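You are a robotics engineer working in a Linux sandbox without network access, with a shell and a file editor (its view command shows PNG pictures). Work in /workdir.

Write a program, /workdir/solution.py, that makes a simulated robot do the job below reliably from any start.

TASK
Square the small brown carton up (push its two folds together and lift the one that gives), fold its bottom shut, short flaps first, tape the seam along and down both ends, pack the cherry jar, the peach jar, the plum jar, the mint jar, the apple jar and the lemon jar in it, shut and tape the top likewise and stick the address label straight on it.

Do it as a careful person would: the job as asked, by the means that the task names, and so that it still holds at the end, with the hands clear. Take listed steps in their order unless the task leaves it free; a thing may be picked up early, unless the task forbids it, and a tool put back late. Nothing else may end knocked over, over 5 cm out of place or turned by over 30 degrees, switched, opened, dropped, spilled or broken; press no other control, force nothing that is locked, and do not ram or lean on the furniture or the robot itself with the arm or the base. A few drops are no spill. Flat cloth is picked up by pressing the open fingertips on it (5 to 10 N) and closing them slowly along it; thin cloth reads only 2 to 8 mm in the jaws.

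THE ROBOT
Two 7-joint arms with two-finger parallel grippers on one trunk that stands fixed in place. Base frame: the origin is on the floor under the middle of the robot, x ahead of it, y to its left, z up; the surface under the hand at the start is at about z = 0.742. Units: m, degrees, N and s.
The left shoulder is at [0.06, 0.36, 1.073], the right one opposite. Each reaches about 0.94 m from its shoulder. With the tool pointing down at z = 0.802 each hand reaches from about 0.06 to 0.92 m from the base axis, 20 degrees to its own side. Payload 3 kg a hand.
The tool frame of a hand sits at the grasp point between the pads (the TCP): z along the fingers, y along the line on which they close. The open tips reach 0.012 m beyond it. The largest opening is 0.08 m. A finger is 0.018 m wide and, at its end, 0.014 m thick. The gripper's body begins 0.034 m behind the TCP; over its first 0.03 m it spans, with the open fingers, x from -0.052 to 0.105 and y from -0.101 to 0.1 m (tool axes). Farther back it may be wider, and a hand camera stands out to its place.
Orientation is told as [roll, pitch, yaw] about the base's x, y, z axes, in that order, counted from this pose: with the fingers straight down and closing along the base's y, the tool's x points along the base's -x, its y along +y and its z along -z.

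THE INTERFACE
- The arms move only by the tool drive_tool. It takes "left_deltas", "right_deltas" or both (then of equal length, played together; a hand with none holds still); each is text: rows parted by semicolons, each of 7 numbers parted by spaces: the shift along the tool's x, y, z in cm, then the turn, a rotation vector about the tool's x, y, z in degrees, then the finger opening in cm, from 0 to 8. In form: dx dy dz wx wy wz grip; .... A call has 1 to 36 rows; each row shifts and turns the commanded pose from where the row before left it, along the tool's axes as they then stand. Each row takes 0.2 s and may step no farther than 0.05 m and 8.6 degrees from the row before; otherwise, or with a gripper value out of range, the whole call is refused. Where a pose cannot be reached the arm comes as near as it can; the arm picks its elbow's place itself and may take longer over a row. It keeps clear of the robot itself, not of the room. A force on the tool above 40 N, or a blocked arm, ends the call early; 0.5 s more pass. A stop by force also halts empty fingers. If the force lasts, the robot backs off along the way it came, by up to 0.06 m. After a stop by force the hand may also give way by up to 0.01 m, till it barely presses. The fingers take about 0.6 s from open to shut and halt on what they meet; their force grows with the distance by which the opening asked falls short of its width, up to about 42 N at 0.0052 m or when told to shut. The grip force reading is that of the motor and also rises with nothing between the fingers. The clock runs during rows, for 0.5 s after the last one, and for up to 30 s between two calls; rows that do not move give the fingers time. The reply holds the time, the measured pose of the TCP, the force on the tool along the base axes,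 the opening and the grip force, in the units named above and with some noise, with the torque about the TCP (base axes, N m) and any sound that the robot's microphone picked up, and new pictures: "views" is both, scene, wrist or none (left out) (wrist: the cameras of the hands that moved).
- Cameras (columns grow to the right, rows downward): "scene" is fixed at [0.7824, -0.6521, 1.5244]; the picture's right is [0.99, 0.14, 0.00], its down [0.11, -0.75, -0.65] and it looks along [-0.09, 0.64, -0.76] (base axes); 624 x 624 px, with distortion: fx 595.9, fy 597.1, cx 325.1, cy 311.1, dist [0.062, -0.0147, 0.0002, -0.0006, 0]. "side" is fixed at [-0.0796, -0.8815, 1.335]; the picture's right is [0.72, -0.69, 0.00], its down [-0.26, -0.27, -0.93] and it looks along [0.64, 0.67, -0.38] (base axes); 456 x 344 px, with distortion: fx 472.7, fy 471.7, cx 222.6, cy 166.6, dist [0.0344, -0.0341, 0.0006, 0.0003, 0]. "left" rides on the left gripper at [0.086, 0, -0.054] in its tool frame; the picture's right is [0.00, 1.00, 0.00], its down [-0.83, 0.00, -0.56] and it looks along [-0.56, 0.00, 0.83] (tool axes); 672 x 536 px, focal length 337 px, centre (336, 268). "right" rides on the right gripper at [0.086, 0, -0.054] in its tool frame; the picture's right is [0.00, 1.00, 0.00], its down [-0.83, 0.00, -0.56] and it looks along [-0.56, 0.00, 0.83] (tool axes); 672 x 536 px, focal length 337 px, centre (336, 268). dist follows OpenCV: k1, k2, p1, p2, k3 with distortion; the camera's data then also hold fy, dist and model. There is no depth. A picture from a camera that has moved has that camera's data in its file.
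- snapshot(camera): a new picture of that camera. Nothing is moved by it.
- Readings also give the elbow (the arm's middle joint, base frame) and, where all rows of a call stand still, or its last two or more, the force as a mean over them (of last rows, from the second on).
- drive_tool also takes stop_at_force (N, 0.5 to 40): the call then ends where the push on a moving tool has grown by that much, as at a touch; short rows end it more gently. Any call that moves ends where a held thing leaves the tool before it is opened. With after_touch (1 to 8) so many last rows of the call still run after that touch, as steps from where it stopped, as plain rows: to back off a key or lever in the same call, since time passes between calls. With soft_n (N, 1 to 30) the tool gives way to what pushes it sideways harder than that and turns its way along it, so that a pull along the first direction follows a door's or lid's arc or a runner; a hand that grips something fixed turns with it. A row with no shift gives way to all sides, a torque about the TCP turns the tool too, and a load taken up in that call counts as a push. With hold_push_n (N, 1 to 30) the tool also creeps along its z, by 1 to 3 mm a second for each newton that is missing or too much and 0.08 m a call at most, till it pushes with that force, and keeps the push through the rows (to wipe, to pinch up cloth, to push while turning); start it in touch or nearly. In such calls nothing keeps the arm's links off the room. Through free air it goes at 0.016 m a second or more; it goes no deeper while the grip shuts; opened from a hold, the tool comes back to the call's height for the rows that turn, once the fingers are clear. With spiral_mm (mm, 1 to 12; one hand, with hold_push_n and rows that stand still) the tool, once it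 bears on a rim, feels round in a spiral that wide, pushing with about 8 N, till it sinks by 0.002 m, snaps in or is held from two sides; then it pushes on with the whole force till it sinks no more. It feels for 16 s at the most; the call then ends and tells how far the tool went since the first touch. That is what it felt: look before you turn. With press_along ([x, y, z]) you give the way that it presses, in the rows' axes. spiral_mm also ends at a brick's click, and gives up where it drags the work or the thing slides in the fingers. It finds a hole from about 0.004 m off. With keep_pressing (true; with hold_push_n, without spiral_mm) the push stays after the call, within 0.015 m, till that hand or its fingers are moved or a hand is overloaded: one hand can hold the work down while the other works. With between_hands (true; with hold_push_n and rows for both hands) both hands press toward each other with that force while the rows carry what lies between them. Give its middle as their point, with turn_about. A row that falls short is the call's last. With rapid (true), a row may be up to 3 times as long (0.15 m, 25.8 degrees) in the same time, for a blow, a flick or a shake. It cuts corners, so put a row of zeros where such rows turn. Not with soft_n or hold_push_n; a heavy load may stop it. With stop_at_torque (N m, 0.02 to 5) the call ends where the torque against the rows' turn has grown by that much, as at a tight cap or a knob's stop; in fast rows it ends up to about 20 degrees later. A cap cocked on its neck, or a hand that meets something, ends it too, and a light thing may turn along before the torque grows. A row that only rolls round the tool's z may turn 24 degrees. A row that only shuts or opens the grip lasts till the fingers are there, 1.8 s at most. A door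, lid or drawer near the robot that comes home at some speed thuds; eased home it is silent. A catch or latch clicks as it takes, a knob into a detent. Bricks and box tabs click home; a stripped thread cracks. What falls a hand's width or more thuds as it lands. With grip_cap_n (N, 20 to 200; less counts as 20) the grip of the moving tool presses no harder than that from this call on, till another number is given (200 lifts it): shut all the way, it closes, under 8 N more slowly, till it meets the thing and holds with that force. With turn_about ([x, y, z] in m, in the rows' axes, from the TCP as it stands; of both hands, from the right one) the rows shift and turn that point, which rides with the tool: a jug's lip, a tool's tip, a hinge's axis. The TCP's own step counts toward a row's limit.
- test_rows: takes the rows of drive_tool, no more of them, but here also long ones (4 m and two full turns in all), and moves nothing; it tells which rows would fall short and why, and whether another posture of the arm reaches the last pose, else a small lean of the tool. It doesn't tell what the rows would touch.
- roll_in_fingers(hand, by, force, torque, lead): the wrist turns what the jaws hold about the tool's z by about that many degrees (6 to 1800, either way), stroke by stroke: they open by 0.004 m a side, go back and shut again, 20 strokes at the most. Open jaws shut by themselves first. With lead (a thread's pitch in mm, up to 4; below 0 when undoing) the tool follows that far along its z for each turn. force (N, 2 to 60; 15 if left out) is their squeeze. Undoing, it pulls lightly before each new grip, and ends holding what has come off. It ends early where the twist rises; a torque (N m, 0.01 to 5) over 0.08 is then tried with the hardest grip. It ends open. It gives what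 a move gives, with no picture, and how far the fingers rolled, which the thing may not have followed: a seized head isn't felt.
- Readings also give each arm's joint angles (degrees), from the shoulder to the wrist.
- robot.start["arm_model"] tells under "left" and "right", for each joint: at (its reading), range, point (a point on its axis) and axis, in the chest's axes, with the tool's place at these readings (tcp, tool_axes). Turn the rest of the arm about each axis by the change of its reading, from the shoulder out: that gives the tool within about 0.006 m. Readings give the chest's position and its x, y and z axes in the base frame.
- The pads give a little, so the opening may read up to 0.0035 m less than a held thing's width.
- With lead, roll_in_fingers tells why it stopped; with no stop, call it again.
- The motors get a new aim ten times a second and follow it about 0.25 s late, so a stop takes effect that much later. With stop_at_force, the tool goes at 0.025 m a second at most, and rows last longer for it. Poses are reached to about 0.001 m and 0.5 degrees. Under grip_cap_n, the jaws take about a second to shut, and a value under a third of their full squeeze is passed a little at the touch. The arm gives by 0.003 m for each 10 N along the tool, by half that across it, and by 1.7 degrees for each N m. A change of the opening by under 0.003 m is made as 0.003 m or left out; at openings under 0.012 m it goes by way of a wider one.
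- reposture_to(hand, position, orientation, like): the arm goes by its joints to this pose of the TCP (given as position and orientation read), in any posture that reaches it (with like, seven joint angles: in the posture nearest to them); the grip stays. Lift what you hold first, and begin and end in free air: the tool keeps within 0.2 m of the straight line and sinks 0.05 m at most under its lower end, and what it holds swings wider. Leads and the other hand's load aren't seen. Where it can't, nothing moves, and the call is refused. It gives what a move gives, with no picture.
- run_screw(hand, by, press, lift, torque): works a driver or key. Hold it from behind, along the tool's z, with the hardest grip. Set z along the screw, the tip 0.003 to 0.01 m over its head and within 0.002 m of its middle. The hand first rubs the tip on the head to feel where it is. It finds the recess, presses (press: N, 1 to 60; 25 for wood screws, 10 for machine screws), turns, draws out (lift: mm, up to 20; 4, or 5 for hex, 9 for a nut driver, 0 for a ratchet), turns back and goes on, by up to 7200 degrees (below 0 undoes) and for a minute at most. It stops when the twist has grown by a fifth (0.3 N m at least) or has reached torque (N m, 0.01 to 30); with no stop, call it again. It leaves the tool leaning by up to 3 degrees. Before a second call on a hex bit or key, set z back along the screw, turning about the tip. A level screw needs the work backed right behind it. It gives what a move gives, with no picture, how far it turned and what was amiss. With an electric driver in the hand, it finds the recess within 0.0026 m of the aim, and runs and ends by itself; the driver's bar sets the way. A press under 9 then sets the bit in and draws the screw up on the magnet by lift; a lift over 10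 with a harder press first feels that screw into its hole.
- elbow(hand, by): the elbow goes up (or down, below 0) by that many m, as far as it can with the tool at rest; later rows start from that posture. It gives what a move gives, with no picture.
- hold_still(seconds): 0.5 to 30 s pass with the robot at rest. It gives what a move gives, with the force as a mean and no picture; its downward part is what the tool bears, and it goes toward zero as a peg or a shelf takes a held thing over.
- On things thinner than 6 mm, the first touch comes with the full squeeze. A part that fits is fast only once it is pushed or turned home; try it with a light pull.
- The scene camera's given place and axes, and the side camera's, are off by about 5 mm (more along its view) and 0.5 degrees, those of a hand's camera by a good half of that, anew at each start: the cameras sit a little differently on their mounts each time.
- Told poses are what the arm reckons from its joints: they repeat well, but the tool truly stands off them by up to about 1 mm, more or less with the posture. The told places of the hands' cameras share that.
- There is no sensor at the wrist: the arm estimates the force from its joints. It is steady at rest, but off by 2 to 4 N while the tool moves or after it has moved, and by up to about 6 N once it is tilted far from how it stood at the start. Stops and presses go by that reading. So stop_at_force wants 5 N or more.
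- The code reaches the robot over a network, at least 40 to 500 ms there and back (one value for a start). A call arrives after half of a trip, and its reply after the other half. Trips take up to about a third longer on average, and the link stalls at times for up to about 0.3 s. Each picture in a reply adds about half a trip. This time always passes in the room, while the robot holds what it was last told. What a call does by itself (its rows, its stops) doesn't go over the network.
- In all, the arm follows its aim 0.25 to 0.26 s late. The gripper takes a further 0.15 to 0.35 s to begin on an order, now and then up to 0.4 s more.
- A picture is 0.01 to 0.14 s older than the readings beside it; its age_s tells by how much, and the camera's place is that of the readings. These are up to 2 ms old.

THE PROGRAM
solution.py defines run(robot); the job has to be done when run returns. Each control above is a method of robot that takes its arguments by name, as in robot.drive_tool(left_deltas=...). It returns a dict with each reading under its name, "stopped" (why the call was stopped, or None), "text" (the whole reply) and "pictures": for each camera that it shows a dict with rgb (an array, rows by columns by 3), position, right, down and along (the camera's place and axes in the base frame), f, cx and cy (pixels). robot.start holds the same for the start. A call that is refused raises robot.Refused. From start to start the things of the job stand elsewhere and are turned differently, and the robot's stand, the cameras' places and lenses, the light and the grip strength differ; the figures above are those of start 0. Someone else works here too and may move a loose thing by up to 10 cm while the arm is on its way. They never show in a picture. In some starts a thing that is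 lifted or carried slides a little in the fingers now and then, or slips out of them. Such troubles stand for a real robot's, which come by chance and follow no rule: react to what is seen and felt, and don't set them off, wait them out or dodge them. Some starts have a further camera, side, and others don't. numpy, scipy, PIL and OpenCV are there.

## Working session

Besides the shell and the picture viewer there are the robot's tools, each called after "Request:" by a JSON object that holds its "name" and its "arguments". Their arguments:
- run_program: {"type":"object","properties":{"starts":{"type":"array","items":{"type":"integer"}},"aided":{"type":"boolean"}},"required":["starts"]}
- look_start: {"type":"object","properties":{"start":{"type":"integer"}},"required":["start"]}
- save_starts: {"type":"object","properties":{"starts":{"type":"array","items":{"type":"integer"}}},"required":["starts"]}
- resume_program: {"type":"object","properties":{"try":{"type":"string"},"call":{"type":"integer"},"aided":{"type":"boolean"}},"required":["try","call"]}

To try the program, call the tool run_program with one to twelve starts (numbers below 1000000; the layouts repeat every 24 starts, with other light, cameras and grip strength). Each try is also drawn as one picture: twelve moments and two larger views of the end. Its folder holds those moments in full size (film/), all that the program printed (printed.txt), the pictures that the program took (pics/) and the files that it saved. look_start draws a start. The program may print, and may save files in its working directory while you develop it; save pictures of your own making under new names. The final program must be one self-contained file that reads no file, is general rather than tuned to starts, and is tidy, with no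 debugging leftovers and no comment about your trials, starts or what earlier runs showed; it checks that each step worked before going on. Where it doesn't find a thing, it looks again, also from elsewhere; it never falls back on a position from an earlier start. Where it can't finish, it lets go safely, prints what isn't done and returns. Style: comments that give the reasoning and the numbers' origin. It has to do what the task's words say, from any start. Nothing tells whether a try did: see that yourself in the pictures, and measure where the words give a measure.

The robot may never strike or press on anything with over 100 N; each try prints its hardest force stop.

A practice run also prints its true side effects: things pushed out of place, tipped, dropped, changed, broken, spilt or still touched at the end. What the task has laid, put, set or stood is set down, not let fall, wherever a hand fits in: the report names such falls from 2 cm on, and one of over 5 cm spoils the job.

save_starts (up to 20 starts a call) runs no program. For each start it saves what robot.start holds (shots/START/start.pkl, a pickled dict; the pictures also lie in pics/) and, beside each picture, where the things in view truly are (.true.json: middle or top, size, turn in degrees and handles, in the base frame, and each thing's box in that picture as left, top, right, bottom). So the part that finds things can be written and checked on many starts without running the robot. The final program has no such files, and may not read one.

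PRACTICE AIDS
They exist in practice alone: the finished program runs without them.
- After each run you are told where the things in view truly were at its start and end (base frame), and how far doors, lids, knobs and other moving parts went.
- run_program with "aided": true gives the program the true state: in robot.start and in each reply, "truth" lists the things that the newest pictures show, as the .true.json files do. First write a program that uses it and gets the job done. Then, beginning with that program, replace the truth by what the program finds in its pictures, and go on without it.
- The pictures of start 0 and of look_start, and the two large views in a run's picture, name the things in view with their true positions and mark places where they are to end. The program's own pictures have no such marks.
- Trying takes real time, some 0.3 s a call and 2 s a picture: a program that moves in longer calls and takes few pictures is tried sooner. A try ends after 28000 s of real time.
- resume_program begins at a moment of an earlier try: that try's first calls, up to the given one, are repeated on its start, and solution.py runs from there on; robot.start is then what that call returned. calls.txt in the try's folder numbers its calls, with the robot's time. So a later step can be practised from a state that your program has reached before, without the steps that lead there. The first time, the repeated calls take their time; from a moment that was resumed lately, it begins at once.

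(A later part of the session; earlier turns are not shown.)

```bash
cd /workdir; cat src/a_base.py src/d_room.py src/e_poses.py
```

```text
"""Squares up a flat carton, tapes it, packs six jars in it, shuts it and labels it.

Units are metres and degrees, finger openings in moves are in cm. All is found with the two hand
cameras; contact is felt as lag, the distance by which a compliant arm stays behind its aim.
"""
import warnings
from contextlib import suppress
from functools import partial
from itertools import product

import cv2
import numpy as np
from scipy.optimize import least_squares, linear_sum_assignment
from scipy.spatial.transform import Rotation

warnings.filterwarnings("ignore")  # gimbal lock of level hands, means over hidden pixels

X, Y, Z = np.eye(3)
HANDS = ("left", "right")
SIDE = {"left": 1, "right": -1}
TABLE = 0.742  # height of the work surface, from the robot's description
TIP = 0.012    # the fingertips reach this far beyond the TCP

# Sizes of the things, as they measure in the pictures.
HALF_L, HALF_W = 0.107, 0.0765  # from the carton's middle to the middle of its walls
WALL_H, FLAP, CARD = 0.09, 0.076, 0.003
JAR_R, JAR_H = 0.023, 0.056
LID_RADII = 0.0112, 0.0146, 0.0172, 0.0203, 0.025  # in the white, on the ring, in the white, on the rim, beyond
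LABEL_L, LABEL_W = 0.114, 0.076
LABEL_Z = TABLE + 0.075         # the label lies on top of its feeder


class Trouble(Exception):
    """A step did not work."""


class Slipped(Trouble):
    """A held thing left the fingers."""


class Jolted(Trouble):
    """The force on a hand stopped the arms."""


class Cramped(Trouble):
    """The hand does not get at a thing."""


def other(hand):
    return HANDS[hand == "left"]


def vec(*values):
    return np.array(values, float)


def sin(angle):
    return np.sin(np.radians(angle))


def cos(angle):
    return np.cos(np.radians(angle))


def norm(v):
    return np.linalg.norm(v, axis=-1)


def turn(axis, angle):
    return Rotation.from_rotvec(np.asarray(axis, float) / norm(axis) * np.radians(angle)).as_matrix()


DOWN = np.diag([-1.0, 1.0, -1.0])  # the tool's axes at orientation [0, 0, 0]


def down(yaw=0.0, roll=0.0, pitch=0.0):
    """Fingers down and turned by yaw, then leant about the base's x (roll) and y (pitch)."""
    return turn(Y, pitch) @ turn(X, roll) @ turn(Z, yaw) @ DOWN


def box_corners(xs, ys, zs):
    return np.array([(x, y, z) for x in xs for y in ys for z in zs], float)


class Frame:
    """A level frame: a runs along the heading, n to its left, h up."""

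    def __init__(self, x, y, heading, z):
        self.origin, self.heading = vec(x, y, z), heading
        self.axes = turn(Z, heading)
        self.along, self.left = self.axes[:, 0], self.axes[:, 1]

    def at(self, a, n, h=0.0):
        return self.origin + self.axes @ vec(a, n, h)

    def world(self, points):
        return self.origin + points @ self.axes.T

    def local(self, points):
        return (points - self.origin) @ self.axes

    def down(self, yaw=0.0, roll=0.0, pitch=0.0):
        return self.axes @ down(yaw, roll, pitch)

    @property
    def pose(self):
        return vec(*self.origin[:2], self.heading)


# ---------------------------------------------------------------- what stands where

TRANSIT = TABLE + 0.19  # the TCP's height on its way: above the upright carton's open flaps
JAR_OPEN = 6.4          # 9 mm to spare on each side of a jar
PARK_GRIP = -0.008      # the TCP over the lid when a jar is set aside,
PACK_GRIP = 0.004       # and when it is packed: the hand's body must stay above the carton's rim
PARKING = (PARK_GRIP, PACK_GRIP), sorted(range(-44, 45, 4), key=abs)  # the heights and leans open to the former
TWISTS = np.arange(-105, 196, 7.5)  # the hand's yaws against its arm that the last joint allows


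def outside(points, frame, *ranges):
    """The distance of points from a rectangle (ranges of a and n) or a box (also of h) in a frame."""
    local = frame.local(points)[..., :len(ranges)]
    low, high = np.transpose(ranges)
    return norm(np.maximum(0, np.maximum(low - local, local - high)))


def upright_grip(place, yaw, lean, grip):
    """Leaning about the line on which the fingers close keeps the pads upright on a jar."""
    return Pose(place, turn(Z, yaw) @ down(pitch=-lean), grip)


class Room:
    """The things on the table as last seen, and the room that they leave for the hands."""

    def __init__(self):
        self.jars = {}      # the middles of the lids, for the jars that are yet to be packed
        self.gun = self.label = self.leaflet = None
        self.carton = None  # while it stands open, with its long flaps spread
        self.front = self.right = self.wall = None

    def roofs(self):
        """What a jar can stand under: the label's free end and the spread flaps, whose last 15 mm give way."""
        roofs = [(self.label, (-LABEL_L / 2, 0), (-LABEL_W / 2, LABEL_W / 2), 0.001)]
        return roofs + [(self.carton, (-HALF_L, HALF_L), (-0.14, 0.14), 0.01)] * bool(self.carton)

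    def clearance(self, points, but=(), floor=-1.0):
        """The least distance from points to all that stands there. Roofs count as solid down to floor below them."""
        blocks = [(self.gun, (-0.06, 0.06), (-0.012, 0.012), (-1, 0.018)),
                  (self.gun, (0.06, 0.25), (-0.05, 0.08), (-1, 0.028)),
                  (self.label, (-0.033, 0.086), (-0.06, 0.06), (-1, 0))]  # its feeder
        blocks += [(self.carton, (-0.11, 0.11), (-0.08, 0.08), (-1, FLAP))] * bool(self.carton)
        blocks += [(*roof, (floor, top)) for *roof, top in self.roofs()]
        a, n, h = self.leaflet.local(points).T
        ahead = np.maximum(LEAFLET_SLOPE * h - a, 0) / np.hypot(1, LEAFLET_SLOPE)
        gaps = [self.wall - points[:, 1], np.hypot(ahead, np.maximum(abs(n) - LEAFLET_HALF, 0))]
        gaps += [outside(points, *block) for block in blocks]
        gaps += [np.hypot(np.maximum(norm((points - lid)[:, :2]) - JAR_R, 0), np.maximum(points[:, 2] - lid[2], 0))
                 for name, lid in self.jars.items() if name not in but]
        return np.min(gaps)

    def room_for(self, pose, but=(), floor=-1.0):
        return self.clearance(pose.world(np.vstack(hand_parts(pose.grip))), but, floor)

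    def in_carton(self, place):
        return bool(self.carton) and outside(place, self.carton, (-HALF_L, HALF_L), (-HALF_W, HALF_W)) == 0

    def room_on_way(self, name, lid, pose, way_out):
        """For a hand that comes down way_out from a jar, slides in round it, and leaves with it by the same way."""
        if any(outside(lid + way_out, *roof) < JAR_R + 0.002 for *roof, _ in self.roofs()):
            return 0.0
        gaps = [self.room_for(pose + way_out, [name])]
        for share in (0, 1 / 3, 2 / 3) if way_out.any() else ():
            jar = lid + circle(JAR_R, 12) + (share + 1 / 3) * way_out - 0.01 * Z
            gaps += [self.room_for(pose + share * way_out, [name], -0.012), self.clearance(jar, [name], -0.012)]
        return min(gaps)

    def jar_grip(self, hand, name, lid, heights, leans, slide=0.0, twists=TWISTS):
        """The handiest way to stand round a jar, as (yaw, lean, height, way out), or None."""
        if self.in_carton(lid):  # it slipped in there: the hand fits in as it does for packing
            a, n, _ = self.carton.local(lid)
            yaw = self.carton.heading + (-50 if abs(a) < 0.02 else 0 if a > 0 else 180)
            return (yaw, leans[0], PACK_GRIP + CARD, 0 * Z) if abs(a) < 0.058 and abs(n) < 0.035 else None
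        best, best_score = None, -np.inf
        for height, lean, twist in product(heights, leans, twists):
            # Beyond 12 mm more room is of no use; then the least twist and lean and the deepest grip win.
            cost = 2e-5 * abs(twist) + 1e-4 * abs(lean) + 0.2 * height
            if 0.012 - cost < best_score:
                continue
            yaw = bearing(hand, lid) - SIDE[hand] * twist
            pose, way_out = upright_grip(lid + height * Z, yaw, lean, JAR_OPEN), slide * turn(Z, yaw) @ X
            # Close to the robot a hand that leans would line up with its forearm, where the wrist is singular.
            singular = norm((pose.world(-0.21 * Z) - SHOULDER[hand])[:2]) < 0.45 + 0.004 * abs(lean)
            spare = min(spare_reach(hand, each) for each in (pose, pose + way_out, pose.raised_to(TRANSIT) + way_out))
            if spare > 0.007 and not singular:
                # The forearm's end bulges by 0.06 to 0.09 m, according to how it is turned.
                bulge = (self.clearance(wrist_of(hand, pose)[None]) - 0.07) / 3
                free = min(self.room_on_way(name, lid, pose, way_out), spare / 2, bulge, 0.012)
                if free > 0.003 and free - cost > best_score:
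                    best, best_score = (yaw, lean, height, way_out), free - cost
        return best

    def any_grip(self, hand, name, heights, leans):
        """From under a roof a jar is drawn out level."""
        grips = (self.jar_grip(hand, name, self.jars[name], heights, leans, slide)
                 for slide in (0, 0.02, -0.02, 0.04, -0.04, 0.06, -0.06))
        return next(filter(None, grips), None)

    def notice_jars(self, views, middle, reach, ignore=lambda place: False):
        """Takes the jars' places from new pictures, also of those that were moved. Returns the names seen."""
        seen, strays = {}, []
        for group in gather_lids(views, middle, reach):
            place = lid_place(group)
            known = [name for name, lid in self.jars.items() if norm(lid - place) < 0.015]
            if known:
                seen[known[0]] = place
            elif not ignore(place):
                strays.append(group)
        missing = [name for name in self.jars if name not in seen]
        for name, group in name_jars(strays, missing, self.jars).items():
            if norm(lid_place(group) - self.jars[name]) < 0.13:  # things are moved by 0.1 m at most
                seen[name] = lid_place(group)
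        self.jars.update(seen)
        return list(seen)


# ---------------------------------------------------------------- the hands on the carton
# A standing carton's frame has a along the seam, away from the robot, and h = 0 at the long flaps' creases.

BOTTOM_UP = TABLE + FLAP + WALL_H + 0.0005  # it stands on its open top flaps
UPRIGHT = TABLE + WALL_H + 0.0025           # it stands on its shut bottom
PINCH = 0.058                               # a flap is pinched this far from its crease
PINCH_TWIST = 15                            # this slant in the flap's plane keeps the wrist off its singularity


def squeeze_poses(flat, angle, push, heights):
    """Both hands at the folds of the lying carton when it is open by angle, each aimed push into it.

    The left fingers, shut, block the left fold with the edge of their tips. The right hand hooks the
    right fold with one finger and lifts it round the lower end of the right wall.
    """
    # The rising left wall passes under the lump on the left hand, which then backs off and serves as its stop.
    back = max(0, 0.04 - 0.055 * cos(angle) / sin(angle))
    # The hook stays a little below the fold, so that it cannot slip over it.
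    lift = 0.15 * (sin(angle) - sin(2)) - np.interp(angle, [20, 60, 90], [0, 0.004, 0.006])
    inward = 0.15 * (1 - cos(angle)) - np.interp(angle, [10, 90], [0, 0.003])
    blocker = flat.down(-90, np.interp(angle, [10, 30], [-4, 0]))  # once upright, its camera clears the tape gun
    return {"left": point_at(flat.at(0, FOLD + back - push, heights["left"]), vec(-0.009, 0, TIP), blocker, 0),
            "right": point_at(flat.at(0, inward + push - FOLD, heights["right"] + lift), vec(0, -0.04, TIP),
                              flat.down(0, 15), 8)}


def shear_pose(box, hand, angle, offset, lean, reach=PINCH):
    """A hand on the long flap of a standing carton whose corners stand at angle, offset along that flap.

    The flap is bent outward by lean, or the two hands would not get past each other.
    """
    side = SIDE[hand]
    crease = box.at(side * HALF_W * cos(angle) + offset, side * HALF_W * sin(angle))
    return Pose(crease + reach * Z, box.down(pitch=PINCH_TWIST), 0).turned(turn(box.along, -side * lean), crease)


def flap_way(outward, angle):
    """Along a flap from its crease, and out of its outer face. At 0 it is upright, at 90 shut."""
    return Z * cos(angle) - outward * sin(angle), outward * cos(angle) + Z * sin(angle)


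def on_flap(crease, outward, angle, distance, axes, grip, face=1):
    along, normal = flap_way(outward, angle)
    return touching(crease + along * distance + face * normal * CARD / 2, face * normal, axes, grip)


def splay_pose(box, hand, angle):
    """Shut fingers on the inner face of a long flap."""
    side = SIDE[hand]
    axes = box.down(-90 * side, -side * np.interp(angle, [-40, 10], [0, 15]))
    return on_flap(box.at(0, side * HALF_W), side * box.left, angle, 0.06, axes, 0, face=-1)


def crease_pose(box, skew, hand, angle):
    """Shut fingers on the outer face of a short flap: the left hand on the far one, the right on the near one."""
    side = SIDE[hand]
    # Off the middle the pushes would skew the carton, so the hands make room for each other by leaning apart.
    if hand == "left":
        axes = box.down(-180, np.interp(angle, [0, 80], [-18, -8]), np.interp(angle, [0, 70], [0, 17]))
    else:
        axes = box.down(0, np.interp(angle, [0, 80], [10, 8]), np.interp(angle, [0, 70], [-10, -15]))
    crease = box.at(side * HALF_L, 0, -0.0035)  # a card lower than the long flaps' creases
    distance = np.interp(angle, [-20, 20, 100], [0.063, 0.055, 0.047])
    return on_flap(crease, side * turn(Z, -skew) @ box.along, angle, distance, axes, 0)


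def fold_pose(box, hand, angle):
    """Open fingers on the outer face of a long flap. A flap that is spread far rides on their sides."""
    side, left = SIDE[hand], hand == "left"
    lean = np.interp(angle, [-88, -65, 0, 80], [20, 30, 30, 40 if left else 42])  # less at first: the camera is low
    outward, steep = side * box.left, max(angle, -lean)
    crease = box.at(-0.025 if left else 0.035, side * HALF_W)
    crease = crease + FLAP * (flap_way(outward, angle)[0] - flap_way(outward, steep)[0])
    axes = box.down(-90 * side, -side * lean)
    return on_flap(crease, outward, steep, np.interp(angle, [-30, 20], [0.062, 0.042 if left else 0.05]), axes, 8)


def rim_pose(box, a, n, lean):
    """Open fingers on the carton's top, leaning outward. Their pads grip only up to a lean of 12 degrees."""
    side = np.sign(n)
    return touching(box.at(a, n, CARD / 2), Z, box.down(-90 * side, -lean * side), 8)


def clamp_pose(hand, middle, heading, roll, push):
    """A level hand whose open fingertips press flat on a long wall, where their pads grip."""
    side, axes = SIDE[hand], turn(Z, heading) @ turn(Y, roll)
    place = middle + axes @ Y * side * (HALF_W + CARD / 2 + TIP - push)
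    return Pose(place, axes @ np.column_stack([-Z, side * X, -side * Y]), 4)


TAIL = 0.053     # the tape runs a little over half way down each end, as the leaflet shows
GUN_HANDLE = 0.022
# The gun is gripped at the front of its handle, 5 cm behind its balance point. A weak grip would let its nose
# sink; so the hand goes deep and leans back till the lump on its body lies on the handle and props it.
GUN_GRIP, GUN_LEAN = vec(0.05, 0, -0.011), turn(Y, 17)
OVER_HANDLE = (0.01, 0.065), (-0.101, 0.101)  # there the hand's body comes lower than a jar's lid


class GunHold:
    """How the gun sits in the left fingers."""

    def __init__(self, rim=None):
        self.rim = rim    # where the hand's camera saw its hub's rim when it was gripped
        self.askew = 0.0  # the hand is turned by this much on the handle, in the gun's plane
        self.slid = 0.0   # the gun has slid out by this much toward its nose

    @property
    def axes(self):
        """The tool's, in the gun's frame."""
        return turn(Z, self.askew) @ down(180) @ GUN_LEAN

    @property
    def roller(self):
        """Its place in the tool's axes."""
        return (GUN_ROLLER - GUN_GRIP + self.slid * X) @ self.axes

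    def pose(self, box, a, h, pitch, n=0.0):
        """The hand with the roller at a place. At pitch 90 the gun points down, at more back to the robot."""
        pitch = max(pitch, 74 - self.askew)  # the wrist turns no farther
        nose = box.along * cos(pitch) - Z * sin(pitch)
        gun = np.column_stack([nose, np.cross(box.left, nose), box.left])
        return point_at(box.at(a, n, h), self.roller, gun @ self.axes, 0)


def gun_pose(gun):
    """The left hand on the gun where it lies."""
    return Pose(gun.at(*GUN_GRIP), gun.axes @ GunHold().axes, 0)


LABEL_BITE = 0.015  # how far the fingertips reach over the label's end
LABEL_N = -0.034    # it goes on the right top flap, beside the seam, as the leaflet shows


def label_pose(tip, heading, slant, grip):
    """The right hand, 37 degrees from level and closing up and down, with its fingertips at a place.

    slant turns the fingers to the right in the plane in which they pinch.
    """
    return point_at(tip, TIP * Z, turn(Z, heading) @ down(90, 0, 37 - 90) @ turn(Y, slant), grip)
```

```bash
cd /workdir; cat L; cat devtail.py; ls runs/102_start156; tail -40 runs/102_start156/log.txt | cut -c1-260
```

```text
#!/bin/bash
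# L RUNDIR [filter]: show log ; L -s RUN: summary of all starts of a run
if [ "$1" = -s ]; then for d in /workdir/runs/$2_*; do echo "# $(basename $d)"; grep -E "${3:-==}" $d/log.txt | tail -${4:-1} | cut -c1-${W:-230}; done; exit; fi
d=$(ls -d /workdir/runs/$1); shift; cut -c1-${W:-230} $d/log.txt | ${@:-cat}


# ================================================================ DEV
import sys, pickle, os, traceback, glob
np.set_printoptions(precision=4, suppress=True, linewidth=250)
_log = open("log.txt", "w")
def log(*a): print(*a, file=_log, flush=True)
def _pack(o):
    if isinstance(o, Frame): return ("F", *o.pose, o.origin[2])
    if isinstance(o, Pose): return ("P", o.place, o.axes, o.grip)
    if isinstance(o, dict): return {k: _pack(v) for k, v in o.items() if k not in ("robot", "pictures", "truth", "arms", "room", "hold")}
    return o
def _unpack(o):
    if isinstance(o, tuple) and o and isinstance(o[0], str): return {"F": Frame, "P": Pose}[o[0]](*o[1:])
    if isinstance(o, dict): return {k: _unpack(v) for k, v in o.items()}
    return o
def _where():
    f = sys._getframe(2); out = []
    while f and len(out) < 2:
        if isinstance(f.f_locals.get("self"), Job) and f.f_code.co_name[0] != "<": out.append("%s:%d" % (f.f_code.co_name, f.f_lineno))
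        f = f.f_back
    return " ".join(out[:1])
class Proxy:
    def __init__(s, r): s.r, s.start, s.Refused, s.n, s.T, s.job, s.hist = r, r.start, r.Refused, 0, {}, None, []; s.truth(r.start)
    def truth(s, rep):
        for t in rep.get("truth", []): s.T[t["name"].replace("small brown ", "")] = dict(t, n=s.n)
    def __getattr__(s, name):
        def call(**k):
            s.n += 1; w = _where(); rep = getattr(s.r, name)(**k); s.truth(rep)
            if name == "snapshot":
                if k["camera"] in HANDS: s.hist.append((s.n, k["camera"], {a: b for a, b in s.job.arms.reply.items() if a not in ("pictures", "truth")}, dict(s.T)))
                return rep
            hands = [k["hand"]] if "hand" in k else [h for h in HANDS if h + "_deltas" in k]
            line = "%d %s %s" % (s.n, w, "RP" if name == "reposture_to" else "")
            for h in hands:
                p = np.array(rep[h + "_position"]); lag = (p - (np.array(k["position"]) if "position" in k else s.job.arms.aim[h].place)) * 1000
                line += " |%s %.3f,%.3f,%.3f lag %.1f,%.1f,%.1f F %.0f,%.0f,%.0f g%.1f/%.0f q%s" % (h[0], *p, *lag, *rep[h + "_wrist_force"], rep[h + "_opening"] * 1000, rep[h + "_grip_force"], ",".join("%.0f" % q for q in rep[h + "_joint angles"]))
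            if "left" in hands and s.job.hold is not None and "position" not in k:
                from_ = s.job.arms.reply; s.job.arms.reply = rep; A = s.job.arms; line += " K%.0f ROL %.1f,%.1f,%.1f T%.2f" % (s.job.hold.askew, *(A.lag("left", s.job.hold.roller) @ s.job.box.axes * 1000), np.dot(rep["left_torque"], s.job.box.left)); A.reply = from_
            log(line, *[l for l in rep["text"].split("\n") if "heard" in l or "short by" in l], "STOP " + rep["stopped"] if rep["stopped"] else "")
            if TRACE and TRACE in w: log("       ", s.state())
            return rep
        return call
    def state(s, snap=True):
        if not s.T: return ""
        if snap: s.snapshot(camera="scene")
        T = s.T; out = "TRUTH"
        if "carton left wall" in T and "carton right wall" in T:
            l, r = (np.array(T["carton %s wall" % k]["centre"]) for k in ("left", "right")); c = (l + r) / 2
            out += " box %.4f %.4f %.4f psi %.1f age %d" % (*c, (np.degrees(np.arctan2(*(l - r)[1::-1])) + 90) % 180 - 90, s.n - min(T["carton %s wall" % k]["n"] for k in ("left", "right")))
        if "carton" in T: out += " ctn %s y%s t%s" % (T["carton"]["centre"], T["carton"]["yaw"], T["carton"]["tilt"])
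        if TRACE and "red tape gun" in T: g = T["red tape gun"]; return out.split("age")[0] + "GUN %s %s y%s t%s age %d" % (g["centre"], g["handles"][0], g["yaw"], g["tilt"], s.n - g["n"])
        out += " " + " ".join("".join(w[:2] for w in k.split()[1:3]) + " %.0f" % t["now"] for k, t in T.items() if "now" in t and t["n"] > s.n - 4)
        return out
    def things(s):
        return " ".join("%s %s%s" % (k[:5], ",".join("%.3f" % v for v in t.get("handles", [t["centre"]])[0]), " y%s t%s" % (t["yaw"], t["tilt"]) if "jar" not in k or t["tilt"] > 2 else "") for k, t in s.T.items() if "carton" not in k and "feeder" not in k and "yaw" in t)
_locate = locate
def locate(views, shape, *a, **k):
    F, extra, share = _locate(views, shape, *a, **k)
    log("  LOC %s %s %.4f %.4f %.1f" % (_where(), shape.__name__, *F.pose), np.round(extra, 3 if "gun" in shape.__name__ else 1), "share %.2f" % share)
    if "top" in shape.__name__ or "lying" in shape.__name__: log("     ", PROXY.state(PROXY.n > 8))
    return F, extra, share
_hub, _tc = hub_rim, tape_contrast
def hub_rim(v): r = _hub(v); log("  HUB", r); return r
def tape_contrast(*a): r = _tc(*a); log("  TAPE", np.round(r * 100)); return r
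_notice = Room.notice_jars
def _notice2(self, *a, **k):
    seen = _notice(self, *a, **k)
    log("  JARS", *["%s %s" % (n[:3], ",".join("%.1f" % v for v in (self.jars[n][:2] - PROXY.T[n + " jar"]["centre"][:2]) * 1000) if n + " jar" in PROXY.T else self.jars[n][:2]) for n in seen])
    return seen
Room.notice_jars = _notice2
def run(robot):
    global PROXY
    P = PROXY = Proxy(robot); first = 0
    if RESUME:
        cks = [(pickle.load(open("/workdir/runs/%s/ck%d.pkl" % r, "rb")), r) for r in RESUME]
        ck, (src, first) = min(cks, key=lambda c: sum(norm(np.subtract(c[0]["arms"]["reply"][h + "_position"], robot.start[h + "_position"])) for h in HANDS) + 1e-4 * abs(c[0]["arms"]["reply"]["clock"] - robot.start.get("clock", 0)))
        log("resumed from", src, first); P.n = ck["n"]; P.T = ck["T"]; P.start = ck["arms"]["reply"]
    job = P.job = Job(P)
    if RESUME:
        for o, k in ((job, "job"), (job.arms, "arms"), (job.room, "room")): o.__dict__.update(_unpack(ck[k]))
    try:
        if EXP: exec(EXP, dict(globals(), job=job, arms=job.arms, P=P, src=src if RESUME else None))
        for i, (name, step) in enumerate(job.steps()):
            if i < first: continue
            pickle.dump(dict(job=_pack(job.__dict__), arms=_pack(job.arms.__dict__), room=_pack(job.room.__dict__), n=P.n, T=P.T), open("ck%d.pkl" % i, "wb"))
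            if i > max(LAST, first): break
            log("== STEP %d %s (call %d, t %.0f)" % (i, name, P.n, job.arms.reply["clock"]))
            step()
            log("   ", P.state()); log("   ", P.things())
            if i == 0: log("    room", job.room.front, job.room.right, job.room.wall, "work", job.work.pose, "mounts", *job.arms.mounts.values(), "jars", *["%s %s" % (n[:3], p[:2]) for n, p in job.room.jars.items()])
        log("== END OK t %.0f" % job.arms.reply["clock"])
    except (Trouble, robot.Refused) as e:
        log("== TROUBLE", str(e)[:110], [f.name + ":%d" % f.lineno for f in traceback.extract_tb(e.__traceback__)][1:]); log("   ", P.state()); log("   ", P.things())
        if LET_GO: job.let_go()
    except Exception:
        log("== CRASH", traceback.format_exc())
    pickle.dump(P.hist, open("hist.pkl", "wb"))
calls.txt
ck0.pkl
ck1.pkl
film
film.png
hist.pkl
log.txt
pics
printed.txt
solution.py
39 set_down:1293  |l 0.714,0.366,0.880 lag -0.2,0.2,0.0 F 0,1,-1 g45.6/32 q-4,32,4,103,-3,45,2 
40 swing_to:1237  |l 0.589,0.272,0.880 lag 0.3,-0.5,-0.2 F 2,1,-1 g45.6/32 q0,15,9,130,-4,35,3 
41 set_down:1296  |l 0.590,0.273,0.800 lag 0.6,0.3,-0.2 F 0,0,1 g45.6/32 q2,26,7,129,-7,25,5 
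42 set_down:1297  |l 0.589,0.273,0.790 lag 0.3,0.5,0.3 F 1,-1,-0 g45.6/33 q2,28,6,129,-7,24,5 
43 set_down:1298  |l 0.590,0.272,0.790 lag 0.7,-0.4,0.0 F 1,-0,1 g63.6/0 q2,28,6,129,-7,24,5 
44 set_down:1299  |l 0.590,0.272,0.790 lag 0.7,-0.4,0.0 F 1,-0,1 g63.6/0 q2,28,6,129,-7,24,5 
45 set_aside:1282  |l 0.589,0.273,0.933 lag -0.2,0.3,0.6 F 2,-1,-2 g63.6/0 q0,9,9,129,-2,42,2 
46 take_jar:1242  |l 0.589,0.273,0.932 lag -0.1,0.0,0.4 F 1,-1,-1 g63.6/0 q0,9,9,129,-2,42,2 
47 swing_to:1237  |l 0.815,0.379,0.932 lag 0.5,-0.3,-0.4 F 0,-1,1 g63.6/0 q-4,46,3,69,-2,64,1 
48 take_jar:1251  |l 0.815,0.379,0.858 lag 0.6,-0.1,0.3 F 0,-0,-0 g63.6/0 q-4,52,3,71,-3,57,1 
  JARS plu 0.6,0.8
50 take_jar:1257  |l 0.814,0.378,0.790 lag 0.0,-0.5,0.2 F 2,-0,0 g63.6/0 q-3,58,3,70,-3,52,1 
51 take_jar:1258  |l 0.814,0.378,0.790 lag 0.0,-0.6,0.3 F 2,-0,0 g45.6/32 q-3,58,3,70,-3,52,1 
52 take_jar:1261  |l 0.814,0.379,0.809 lag 0.2,0.1,-0.5 F 1,0,-4 g45.6/33 q-3,56,3,70,-3,53,1 
53 set_down:1293  |l 0.813,0.379,0.880 lag -0.2,0.1,-0.4 F 2,-1,-3 g45.6/33 q-3,50,3,72,-2,59,1 
54 swing_to:1237  |l 0.590,0.432,0.879 lag 0.7,-1.2,-0.7 F 1,1,-1 g45.6/32 q-14,15,6,130,-3,35,-28 
55 set_down:1296  |l 0.589,0.433,0.800 lag 0.1,-0.1,-0.2 F 2,0,-1 g45.6/32 q-13,26,5,130,-5,25,-26 
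56 set_down:1297  |l 0.589,0.433,0.791 lag -0.2,0.1,0.6 F 2,0,2 g45.6/32 q-13,27,5,129,-5,24,-26 
57 set_down:1298  |l 0.589,0.433,0.790 lag -0.2,0.2,0.5 F 2,1,2 g64.3/0 q-13,27,5,129,-5,24,-26 
58 set_down:1299  |l 0.589,0.433,0.790 lag -0.2,0.2,0.5 F 2,0,2 g64.3/0 q-13,27,5,129,-5,24,-26 
59 set_aside:1282  |l 0.589,0.433,0.932 lag -0.2,0.0,-0.3 F 1,0,-2 g64.3/0 q-15,9,7,130,-2,42,-29 
60 withdraw:987  |l 0.589,0.432,0.980 lag -0.1,-0.3,0.1 F 2,0,-2 g64.3/0 q-15,4,7,128,-1,48,-29 
61 withdraw:989 RP |l 0.520,0.450,1.070 lag -0.2,0.2,0.4 F 2,0,-1 g64.3/0 q-11,-14,-0,134,-0,60,-11 
62 take_jar:1242  |r 0.520,-0.310,1.070 lag 0.2,-0.1,0.3 F 0,0,2 g64.3/0 q6,-14,1,134,0,60,6 
63 swing_to:1237  |r 0.905,-0.152,0.932 lag -0.2,0.3,0.0 F 0,-0,1 g64.3/0 q21,58,-10,62,-27,30,55 
64 take_jar:1251  |r 0.905,-0.152,0.858 lag -0.2,0.5,0.2 F 0,-1,2 g64.3/0 q22,66,-12,58,-28,25,58 
  JARS app -0.8,-0.3
66 take_jar:1257  |r 0.905,-0.151,0.807 lag -0.0,0.2,4.8 F -1,-1,8 g64.3/0 q22,73,-14,52,-27,24,60 
67 take_jar:1258  |r 0.905,-0.152,0.802 lag -0.4,-0.3,0.4 F 1,-1,1 g0.0/25 q22,74,-13,52,-27,24,60 
68 take_jar:1265  |r 0.905,-0.151,0.803 lag -0.4,0.3,1.1 F 1,0,3 g64.3/0 q22,74,-13,52,-27,24,60 
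69 take_jar:1267  |r 0.905,-0.151,0.852 lag -0.5,0.3,-0.4 F 2,-1,2 g64.6/0 q22,67,-13,58,-27,25,58 
70 take_jar:1270  |r 0.904,-0.151,0.932 lag -0.8,-0.0,0.3 F 1,-0,1 g64.6/0 q22,58,-11,62,-26,29,54 
71 swing_to:1237  |r 0.904,-0.151,0.933 lag -0.8,-0.1,0.6 F -1,-1,2 g64.6/0 q16,59,-1,58,-20,36,37 
72 take_jar:1251  |r 0.904,-0.151,0.858 lag -0.7,0.2,-0.1 F 0,-0,-0 g64.6/0 q16,66,-2,55,-21,31,40 
  JARS app -1.2,0.8
74 take_jar:1270  |r 0.905,-0.151,0.932 lag -0.5,0.3,0.1 F 1,-1,2 g64.6/0 q16,59,-1,58,-20,36,37 
75 swing_to:1237  |r 0.905,-0.158,0.933 lag -17.8,48.6,0.6 F 0,-1,3 g64.6/0 q15,74,2,26,-15,62,9 right hand out of reach, approached as far as the arm can: row 4 (row 4: the arm is stretched; short by 0.002 m and 7.0 degrees) 
== TROUBLE right hand out of reach, approached as far as the arm can: row 4 (row 4: the arm is stretched; short by 0.002  ['square_up:1309', 'clear_the_table:1150', 'carry:1160', 'set_aside:1280', 'take_jar:1250', 'swing_to:1237', 'go:606', 'together:630', 'no
    TRUTH box 0.6925 0.0810 0.7480 psi 72.0 age 16 ctn [0.716, 0.153, 0.744] y-108.0 t0 riwa 2 bawa 178 rito -0 bato 0 frto 0
    cherr 0.606,0.359,0.770 peach 0.590,0.272,0.770 plum  0.589,0.433,0.770 mint  0.591,-0.257,0.770 apple 0.924,-0.207,0.770 lemon 0.654,-0.233,0.770 addre 0.741,-0.209,0.817 y-93.0 t0 red t 0.711,0.485,0.771 y16.0 t0
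```

```bash
cd /workdir; cat src/b_see.py
```

```text
# ---------------------------------------------------------------- seeing

class View:
    """A hand camera's picture. Pixels that show the robot's hands are NaN."""

    def __init__(self, hand, picture, hiding, mount):
        self.hand, self.focal = hand, picture["f"]
        self.centre = vec(picture["cx"], picture["cy"])
        self.told_place = np.array(picture["position"], float)
        self.told_axes = np.column_stack([picture["right"], picture["down"], picture["along"]])
        self.remount(mount)
        self.rgb = picture["rgb"].astype(np.float32)
        hidden = np.zeros(self.rgb.shape[:2], np.uint8)
        for corners in hiding:
            corners = corners[(corners - self.place) @ self.axes[:, 2] > 0.02]
            if len(corners) > 2:
                cv2.fillConvexPoly(hidden, cv2.convexHull(self.pixels(corners).astype(np.int32)), 1)
        self.rgb[hidden > 0] = np.nan

    def remount(self, mount):
        """mount: how the camera truly sits against its told place, a shift and a turn in its own axes."""
        self.place = self.told_place + self.told_axes @ mount[:3]
        self.axes = self.told_axes @ Rotation.from_rotvec(mount[3:], degrees=True).as_matrix()

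    def pixels(self, points):
        rays = (points - self.place) @ self.axes
        return self.centre + self.focal * rays[..., :2] / np.maximum(rays[..., 2:], 1e-3)

    def cast(self, pixel, z):
        ray = self.axes @ np.append((pixel - self.centre) / self.focal, 1.0)
        return self.place + ray * (z - self.place[2]) / ray[2]

    def colours(self, points):
        """The colours seen at a two-dimensional array of points."""
        uv = np.clip(self.pixels(points), -9, 9999).astype(np.float32)
        return cv2.remap(self.rgb, uv, None, cv2.INTER_LINEAR, borderValue=(np.nan,) * 3)


def level_grid(middle, reach, z, step):
    xs, ys = (np.arange(c - r, c + r, step) for c, r in zip(middle, np.broadcast_to(reach, 2)))
    return np.stack([*np.meshgrid(xs, ys, indexing="ij"), np.full((len(xs), len(ys)), z)], -1)


def circle(radius, count):
    angles = np.arange(count) * 360 / count
    return radius * np.column_stack([cos(angles), sin(angles), 0 * angles])


# Each of these rises where the named thing begins, whatever the exposure and the colour cast.

def cardness(rgb):
    """Card is brighter and yellower than wood, and yellower than glare."""
    return (2 * rgb[..., 1] - 0.7 * rgb[..., 0] - rgb[..., 2]) / 60


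def redness(rgb):
    return 4 * (rgb[..., 0] + rgb[..., 2] - 2 * rgb[..., 1]) / (rgb.sum(-1) + 60)


def greyness(rgb):
    """Grey paper against reddish wood."""
    return (2 * rgb[..., 1] - 1.4 * rgb[..., 0]) / 60


def whiteness(rgb):
    return rgb.min(-1) / 100


CORNERS = ((1, -1), (1, 1), (-1, 1), (-1, -1))  # of a rectangle, anticlockwise


def edge(start, end, count=20):
    """Points along a straight edge with their outward direction, for an outline run anticlockwise."""
    start, end = np.array(start, float), np.array(end, float)
    shares = (np.arange(count) + 1) / (count + 1)
    outward = np.cross(end - start, Z)
    return np.array([(start + (end - start) * s, outward / norm(outward)) for s in shares])


def search_outline(views, outline, feature, z, middle, reach, headings, step=0.003):
    """The pose (x, y, heading) near the middle at which the outline best follows the pictures' edges."""
    half = int(norm(outline[:, 0, :2]).max() / step) + 2
    grid = level_grid(middle, np.add(reach, half * step), z, step)
    layers, scores = np.round(outline[:, 0, 2] / 0.015), [0] * len(headings)
    for layer in set(layers):  # the pictures are laid on each height that the outline has
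        part = outline[layers == layer]
        slopes = np.zeros((2, *grid.shape[:2]), np.float32)
        for view in views:
            level = cv2.GaussianBlur(feature(view.colours(grid + part[:, 0, 2].mean() * Z)), (0, 0), 1.2)
            slope = np.nan_to_num(np.gradient(level))
            # Saturated, so that a long faint edge counts for more than a short glaring one.
            slopes += slope / (np.hypot(*slope) + 0.05)
        for (index, heading), axis in product(enumerate(headings), range(2)):
            points, outward = (part @ turn(Z, heading).T).transpose(1, 0, 2)
            kernel = np.zeros((2 * half + 1,) * 2, np.float32)
            np.add.at(kernel, tuple(np.round(points[:, :2] / step).astype(int).T + half), -outward[:, axis])
            scores[index] += cv2.filter2D(slopes[axis], -1, kernel)[half:-half, half:-half]
    index, i, j = np.unravel_index(np.argmax(scores), np.shape(scores))
    return vec(*grid[i + half, j + half, :2], headings[index])


def fit_outline(views, shape, feature, z, guess, spread):
    """Moves an outline onto the nearest edges in the pictures.

    guess holds x, y, heading and then the arguments of shape; spread is how far each may be off.
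    Returns the fitted values and the share of the visible outline that lies on an edge.
    """
    def placed(values):
        frame, outline = Frame(*values[:3], z), shape(*values[3:])
        return frame.world(outline[:, 0]), outline[:, 1] @ frame.axes.T

    guess, spread = np.array(guess, float), np.array(spread, float)
    values, share = guess, 0.0
    for reach in (0.012, 0.006, 0.004):
        points, outward = placed(values)
        offsets = np.arange(-reach - 0.002, reach + 0.00201, 0.0005)
        sideways = np.cross(Z, outward)
        found, visible = [], 0
        for view in views:
            lines = points[:, None] + outward[:, None] * offsets[:, None]
            level = sum(feature(view.colours(lines + sideways[:, None] * s)) for s in (-0.002, 0, 0.002)) / 3
            level = cv2.blur(np.nan_to_num(level, nan=1e4), (3, 1))
            fall = level[:, :-6] - level[:, 6:]  # over 3 mm, which spans a blurred edge
            seen = level.max(1) < 100
            peak = (fall * (1 - 0.4 * (offsets[3:-3] / reach) ** 2)).argmax(1)
            usable = seen & (fall.max(1) > 0.08)
            pixel = view.pixels(points + outward * offsets[3:-3][peak, None])
            tangent = view.pixels(points + sideways * 0.001) - view.pixels(points)
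            across = tangent[:, ::-1] * (1, -1) / norm(tangent)[:, None]
            # Scaled so that the misses come out in metres at the thing.
            across *= ((points - view.place) @ view.axes[:, 2] / view.focal)[:, None]
            found.append((view, usable, pixel, across))
            visible += seen.sum()

        def misses(trial):
            moved = placed(trial)[0]
            return np.concatenate([((v.pixels(moved) - p) * a).sum(1)[u] for v, u, p, a in found])

        def cost(trial):
            return np.append(misses(trial) / (reach / 6), (trial - guess) / spread)

        values = least_squares(cost, values, loss="cauchy", x_scale=spread, max_nfev=15).x
        # An outline that is mostly hidden cannot reach a good share.
        share = (abs(misses(values)) < 0.002).sum() / max(visible, 0.45 * len(points))
    return values, share


def find_lids(view, middle, reach, z):
    """Upright jars in one picture: a list of (pixel of the lid's middle, its ring's tint)."""
    step = 0.0015
    grid = level_grid(middle, reach, z, step)
    blue = view.colours(grid)[..., 2]

    def shifted(offset):
        shift = np.float32([[1, 0, -offset[1] / step], [0, 1, -offset[0] / step]])
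        return cv2.warpAffine(blue, shift, blue.shape[::-1], borderValue=np.nan)

    # Going outward, a lid is white, has a coloured ring, is white again and has a golden rim. Blue shows all that.
    score = 0
    for way in circle(1.0, 16):
        inner, ring, outer, rim, beyond = (shifted(way * r) for r in LID_RADII)
        score = score + np.tanh(((inner + outer) / 2 - ring) / 8) + 0.6 * np.tanh((outer - rim) / 25)
        score = score + 0.6 * np.tanh((inner - beyond) / 25)
    score = np.nan_to_num(score / 16)
    lids = []
    while score.max() > 0.8 and len(lids) < 12:
        i, j = np.unravel_index(score.argmax(), score.shape)
        score[max(i - 20, 0):i + 21, max(j - 20, 0):j + 21] = 0
        near = level_grid(grid[i, j, :2], 0.0024, z, 0.0002).reshape(-1, 3)
        rgb = np.array([view.colours(near[:, None] + circle(r, 24)) for r in LID_RADII])
        inner, ring, outer, rim, beyond = rgb[..., 2]
        depth = (inner + outer) / 2 - ring
        k = np.nan_to_num((np.sqrt(np.maximum(depth, 0)) + 0.3 * np.sqrt(np.maximum(outer - rim, 0))).mean(1)).argmax()
        white = np.percentile(rgb[0, k], 70, 0)
        ringed = (np.minimum(inner, outer) - ring > -2)[k].mean() > 0.55 and np.percentile(depth[k], 20) > 2
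        # Glare or blur wipes out a yellow ring. What is left is a white spot of the lid's size.
        spot = (inner - beyond > 20)[k].mean() > 0.85 and np.percentile(outer[k], 15) > 0.6 * white[2]
        if (spot or ringed and depth[k].mean() > 5) and white.min() > max(70, 0.68 * white.max()):
            lids.append((view.pixels(near[k]), np.maximum(1 - np.median(rgb[1, k], 0) / white, 0.02 * Z)))
    return lids


# Direction of the light that each lid's ring takes away (red, green, blue), in the task's order.
JAR_TINTS = {"cherry": (0.36, 0.67, 0.65), "peach": (0.14, 0.40, 0.91), "plum": (0.53, 0.63, 0.57),
             "mint": (0.60, 0.33, 0.72), "apple": (0.42, 0.59, 0.69), "lemon": (0.09, 0.17, 0.98)}
# In a bright picture the orange ring looks yellow. The share of green in the jam's colour still tells them apart.
JAM_GREEN = {"cherry": 0.2, "peach": 0.3, "plum": 0.23, "mint": 0.5, "apple": 0.29, "lemon": 0.4}


def gather_lids(views, middle, reach, z=TABLE + JAR_H):
    """Groups the lids of several pictures by place: one list of (view, pixel, tint) for each jar."""
    groups = []
    for view in views:
        for pixel, tint in find_lids(view, middle, reach, z):
            place = view.cast(pixel, TABLE + JAR_H)
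            same = [group for group in groups if norm(lid_place(group) - place) < 0.02]
            if same:
                same[0].append((view, pixel, tint))
            else:
                groups.append([(view, pixel, tint)])
    return groups


def lid_place(group):
    places = np.array([view.cast(pixel, TABLE + JAR_H) for view, pixel, _ in group])
    ranges = norm(places - [view.place for view, _, _ in group])
    return np.average(places, 0, ranges ** -4)  # near, steep views are much the better ones


def jam_green(group):
    """The paler half of what the cameras see of a jar's side is its label and gleam, and is left out."""
    ring, depths = lid_place(group) + circle(JAR_R, 36), vec(0.022, 0.03, 0.038, 0.046)[:, None, None]
    seen = [view.colours(ring[np.argsort(norm(ring - view.place))[:11]] - depths * Z) for view, _, _ in group]
    rgb = np.reshape(seen, (-1, 3)) + 4
    paleness = rgb.min(1) / rgb.max(1)
    return np.median((rgb[:, 1] / rgb.sum(1))[paleness <= np.nanmedian(paleness)])


def name_jars(groups, names, places=None):
    """Gives each name the group whose ring and jam have the best fitting colours, and which is near its old place."""
    if not groups or not names:
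        return {}
    tints = np.array([sum(tint for _, _, tint in group) for group in groups])
    cost = norm((tints / norm(tints)[:, None])[None] - np.array([JAR_TINTS[name] for name in names])[:, None])
    greens = np.subtract.outer([JAM_GREEN[name] for name in names], [jam_green(group) for group in groups])
    cost += 2 * np.nan_to_num(abs(greens), nan=0.05)
    cost += [0.5 / len(group) for group in groups]  # a lid that one picture alone shows may be none
    if places:
        cost += [[norm(lid_place(group) - places[name]) > 0.13 for group in groups] for name in names]
    return {names[row]: groups[column] for row, column in zip(*linear_sum_assignment(cost))}


def find_fallen_jar(views, name, middle, reach):
    """A jar on its side shows a pale neck between its jam and its golden lid. Returns its Frame, lid ahead, or None."""
    # Four bands over its upper half, each at a distance from its middle and with a radius: foot, shoulder, neck, lid.
    bands = np.array([(a, r * sin(angle), r * cos(angle)) for angle in range(-75, 76, 25)
                      for a, r in ((-0.022, JAR_R), (0.008, JAR_R), (0.0145, 0.0205), (0.022, JAR_R))])
    jam = 1 - 0.93 * np.divide(JAR_TINTS[name], max(JAR_TINTS[name]))  # the ring's colour, but deeper
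    hues = np.array([jam / jam.max(), jam / jam.max(), (1, 1, 1), (1, 0.8, 0.35)])
    z = TABLE + JAR_R + 0.005  # it lies on the table or on the flat carton
    middles, headings = level_grid(middle[:2], reach, z, 0.003).reshape(-1, 3), range(0, 360, 10)
    scores = np.zeros((len(headings), len(middles)))
    for (index, heading), view in product(enumerate(headings), views):
        rgb = view.colours(middles[:, None] + bands @ turn(Z, heading).T).reshape(len(middles), -1, 4, 3) + 4
        rgb /= rgb.max(-1, keepdims=True)
        _, shoulder, neck, lid = rgb.min(-1).mean(1).T
        paler = np.maximum(neck - np.maximum(shoulder, lid), 0)
        scores[index] += np.nan_to_num(paler * np.exp(-norm(rgb - hues).mean(1).sum(1))) / len(views)
    index, best = np.unravel_index(scores.argmax(), scores.shape)
    return Frame(*middles[best, :2], headings[index], z) if scores.max() > 0.055 else None  # a jar gives 0.1 to 0.3


def fit_mounts(groups):
    """How each hand camera truly sits: a lid must come out at the same place from every side."""
    spread = np.repeat([0.002, 0.25], 3)  # the told mounts are off by about 3 mm and 0.3 degrees in all

    def cost(values):
        mounts = dict(zip(HANDS, values.reshape(2, 6) * spread))
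        misses = []
        for group in groups:
            for view, _, _ in group:
                view.remount(mounts[view.hand])
            place = lid_place(group)
            misses += [(view.pixels(place) - pixel) / 0.5 for view, pixel, _ in group]
        return np.concatenate([values, *misses])

    values = least_squares(cost, np.zeros(12), loss="soft_l1", f_scale=2.0).x
    return dict(zip(HANDS, values.reshape(2, 6) * spread))


# The flat carton's frame has its origin midway between the folds, with the bottom flaps toward -a.
FOLD = 0.18                            # from there to each fold
FLAT_DEPTH = WALL_H / 2 + FLAP + 0.0005  # and to the long flaps' edges


def lying_outline(angle=2.0):
    """The upper layer of the lying carton, opened by this angle: a level long wall and a sloping short one."""
    a, n = FLAT_DEPTH, FOLD - CARD
    short = a - np.interp(angle, [2, 10], [0, 0.0035])  # when flat, the longer flap shows from underneath
    low, high = 0.004, 0.0045 + 2 * HALF_W * sin(angle)
    right = -n + 2 * HALF_W * (1 - cos(angle))
    ridge = right + 2 * HALF_L - 0.008
    return np.vstack([edge((a, n, low), (-a, n, low), 30), edge((-a, right, high), (a, right, high), 30),
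                      edge((-a, ridge, high), (-a, right, high)), edge((a, right, high), (a, ridge, high)),
                      edge((-short, n, low), (-short, ridge, high), 14),
                      edge((short, ridge, high), (short, n, low), 14)])


def top_outline(left=90.0, right=90.0, skew=0.0):
    """The long flaps of a standing carton, about their creases. 90 is shut, 0 upright, -90 spread out."""
    edges = []
    for side, angle in ((1, left), (-1, right)):
        crease = vec(side * HALF_W * sin(skew), side * HALF_W * cos(skew), 0)
        rim = crease + FLAP * vec(0, -side * sin(angle), cos(angle))
        inner, outer = (rim, crease + side * Y * CARD / 2) if angle > 0 else (crease, rim)
        end = side * X * (HALF_L - CARD / 2)
        corners = [inner + end, outer + end, outer - end, inner - end]
        edges += [edge(corners[i], corners[i + 1], count=count) for i, count in enumerate((12, 24, 12))]
    return np.vstack(edges)


def rim_outline(lean=0.0, skew=0.0):
    """The edges of the four open flaps. The short ones stand upright, the long ones lean outward."""
    corners = [vec(a * HALF_L + n * HALF_W * sin(skew), n * HALF_W * cos(skew), FLAP) for a, n in CORNERS]
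    shifts = [FLAP * vec(0, n * sin(lean), cos(lean) - 1) * abs(n) for n in (-1, 0, 1, 0)]
    return np.vstack([edge(corners[i - 1] + shift, corners[i] + shift) for i, shift in enumerate(shifts)])


# The tape gun lies on its side. Its frame has a along the handle and its origin at the handle's mid height.
GUN_Z = TABLE + 0.029
GUN_HUB, GUN_ROLLER, ROLLER_R = vec(0.129, 0.028, 0.026), vec(0.235, -0.032, 0), 0.0115
HANDLE_FIT = [0.012], [0.003]  # the handle is tall and looks wider from the side, so its half width is fitted too


def gun_outline(half_width):
    """The red parts: the handle and the hub of the roll."""
    ways, w = circle(1.0, 30), half_width
    return np.vstack([edge((-0.055, -w, 0), (0.045, -w, 0), count=16), edge((0.045, w, 0), (-0.055, w, 0), count=16),
                      edge((-0.058, w, 0.006), (-0.058, -w, 0.006), count=10),
                      np.stack([GUN_HUB + 0.036 * ways, ways], 1)])


def hub_is_up(views, gun):
    """On a gun that stands on edge the handle alone fits the outline. The hub's redness is over 1, wood's under 0.5."""
    return np.nanmedian([redness(view.colours(gun.world(GUN_HUB + circle(0.028, 12)[None]))) for view in views]) > 0.75


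def hub_rim(picture):
    """How far the held gun's red hub reaches along a fan of rays in the picture. It is 4 cm from the camera."""
    angles, lengths = np.arange(0, 100, 10), np.arange(0, 440, 2)
    rays = (130, 80) + lengths[:, None] * np.column_stack([cos(angles), sin(angles)])[:, None]
    rgb = cv2.blur(cv2.remap(picture["rgb"], rays.astype(np.float32), None, cv2.INTER_LINEAR), (3, 1)) + 1.0
    yellow = (rgb[..., 1] - rgb[..., 2]) / rgb[..., 0]
    return lengths[(yellow[:, 5:] - yellow[:, :-5]).argmax(1)]  # the tape begins there


def tape_contrast(views, box, places):
    """How much more amber than the card beside it the carton's middle line is at places (a, h)."""
    ns = vec(-0.046, -0.04, 0.04, 0.046, -0.012, -0.004, 0.004, 0.012)
    points = box.world(np.array([[(a, n, h) for n in ns] for a, h in places]))
    rgb = np.array([view.colours(points) for view in views])
    amber = (rgb[..., 0] - rgb[..., 2]) / (rgb[..., 0] + rgb[..., 2] + 20)
    return np.nanmax(np.nanmean(amber[..., 4:], 2) - np.nanmean(amber[..., :4], 2), 0)  # one view is free of glare


def label_outline():
    corners = [(a * LABEL_L / 2, n * LABEL_W / 2, 0) for a, n in CORNERS]
    return np.vstack([edge(corners[i - 1], corners[i], count=15) for i in range(4)])


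# The leaflet leans back on a stand. Its frame has its origin at the middle of its foot.
LEAFLET_HALF, LEAFLET_SLOPE = 0.21, 0.63


def leaflet_outline():
    w, top = LEAFLET_HALF, vec(LEAFLET_SLOPE, 0, 1) * 0.025
    return np.vstack([edge(w * Y, -w * Y, 60), edge(-w * Y, top - w * Y, 12), edge(top + w * Y, w * Y, 12)])


def table_edges(views, middle):
    """x of the table's front edge and y of its right and left ends, found outward from the y middle."""
    step = 0.002
    grid = level_grid((0.65, middle), (0.2, 0.75), TABLE, step)
    rgb = np.array([view.colours(grid) for view in views])
    wood = np.nanmax((rgb[..., 0] - rgb[..., 2]) / (rgb[..., 0] + rgb[..., 2] + 20), 0)  # one view is free of glare
    # The wall and the next table are not brown; things on the table hide only part of a line across it.
    brown = np.nanpercentile(wood[len(wood) // 3:], 60, 0)
    plain = np.flatnonzero(cv2.blur(np.nan_to_num(brown), (1, 9))[:, 0] < 0.6 * np.nanmedian(brown))
    ys = grid[0, :, 1]
    right = max(ys[plain][ys[plain] < middle - 0.3], default=ys[0])
    left = min(ys[plain][ys[plain] > middle + 0.3], default=ys[-1])
    # The floor is wooden too, but darker.
    light = np.log(rgb.sum(-1) + 30)[:, :, (ys > right) & (ys < left)]
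    rise = np.nan_to_num(np.nanmedian(light[:, 4:] - light[:, :-4], (0, 2)))
    return grid[rise.argmax() + 2, 0, 0], right, left


def locate(views, shape, feature, z, near, reach, swing, extra=(), extra_spread=()):
    """A thing within reach and swing of the pose near: its Frame, its shape's values, the fit's share."""
    headings = near[2] + np.arange(-swing, swing + 0.1, 3)
    starts = (search_outline(views, shape(*extra), feature, z, near[:2], reach, headings), near)
    values, share = max((fit_outline(views, shape, feature, z, [*start, *extra], [0.01, 0.01, 4, *extra_spread])
                         for start in starts), key=lambda fit: fit[1])
    return Frame(*values[:3], z), values[3:], share
```

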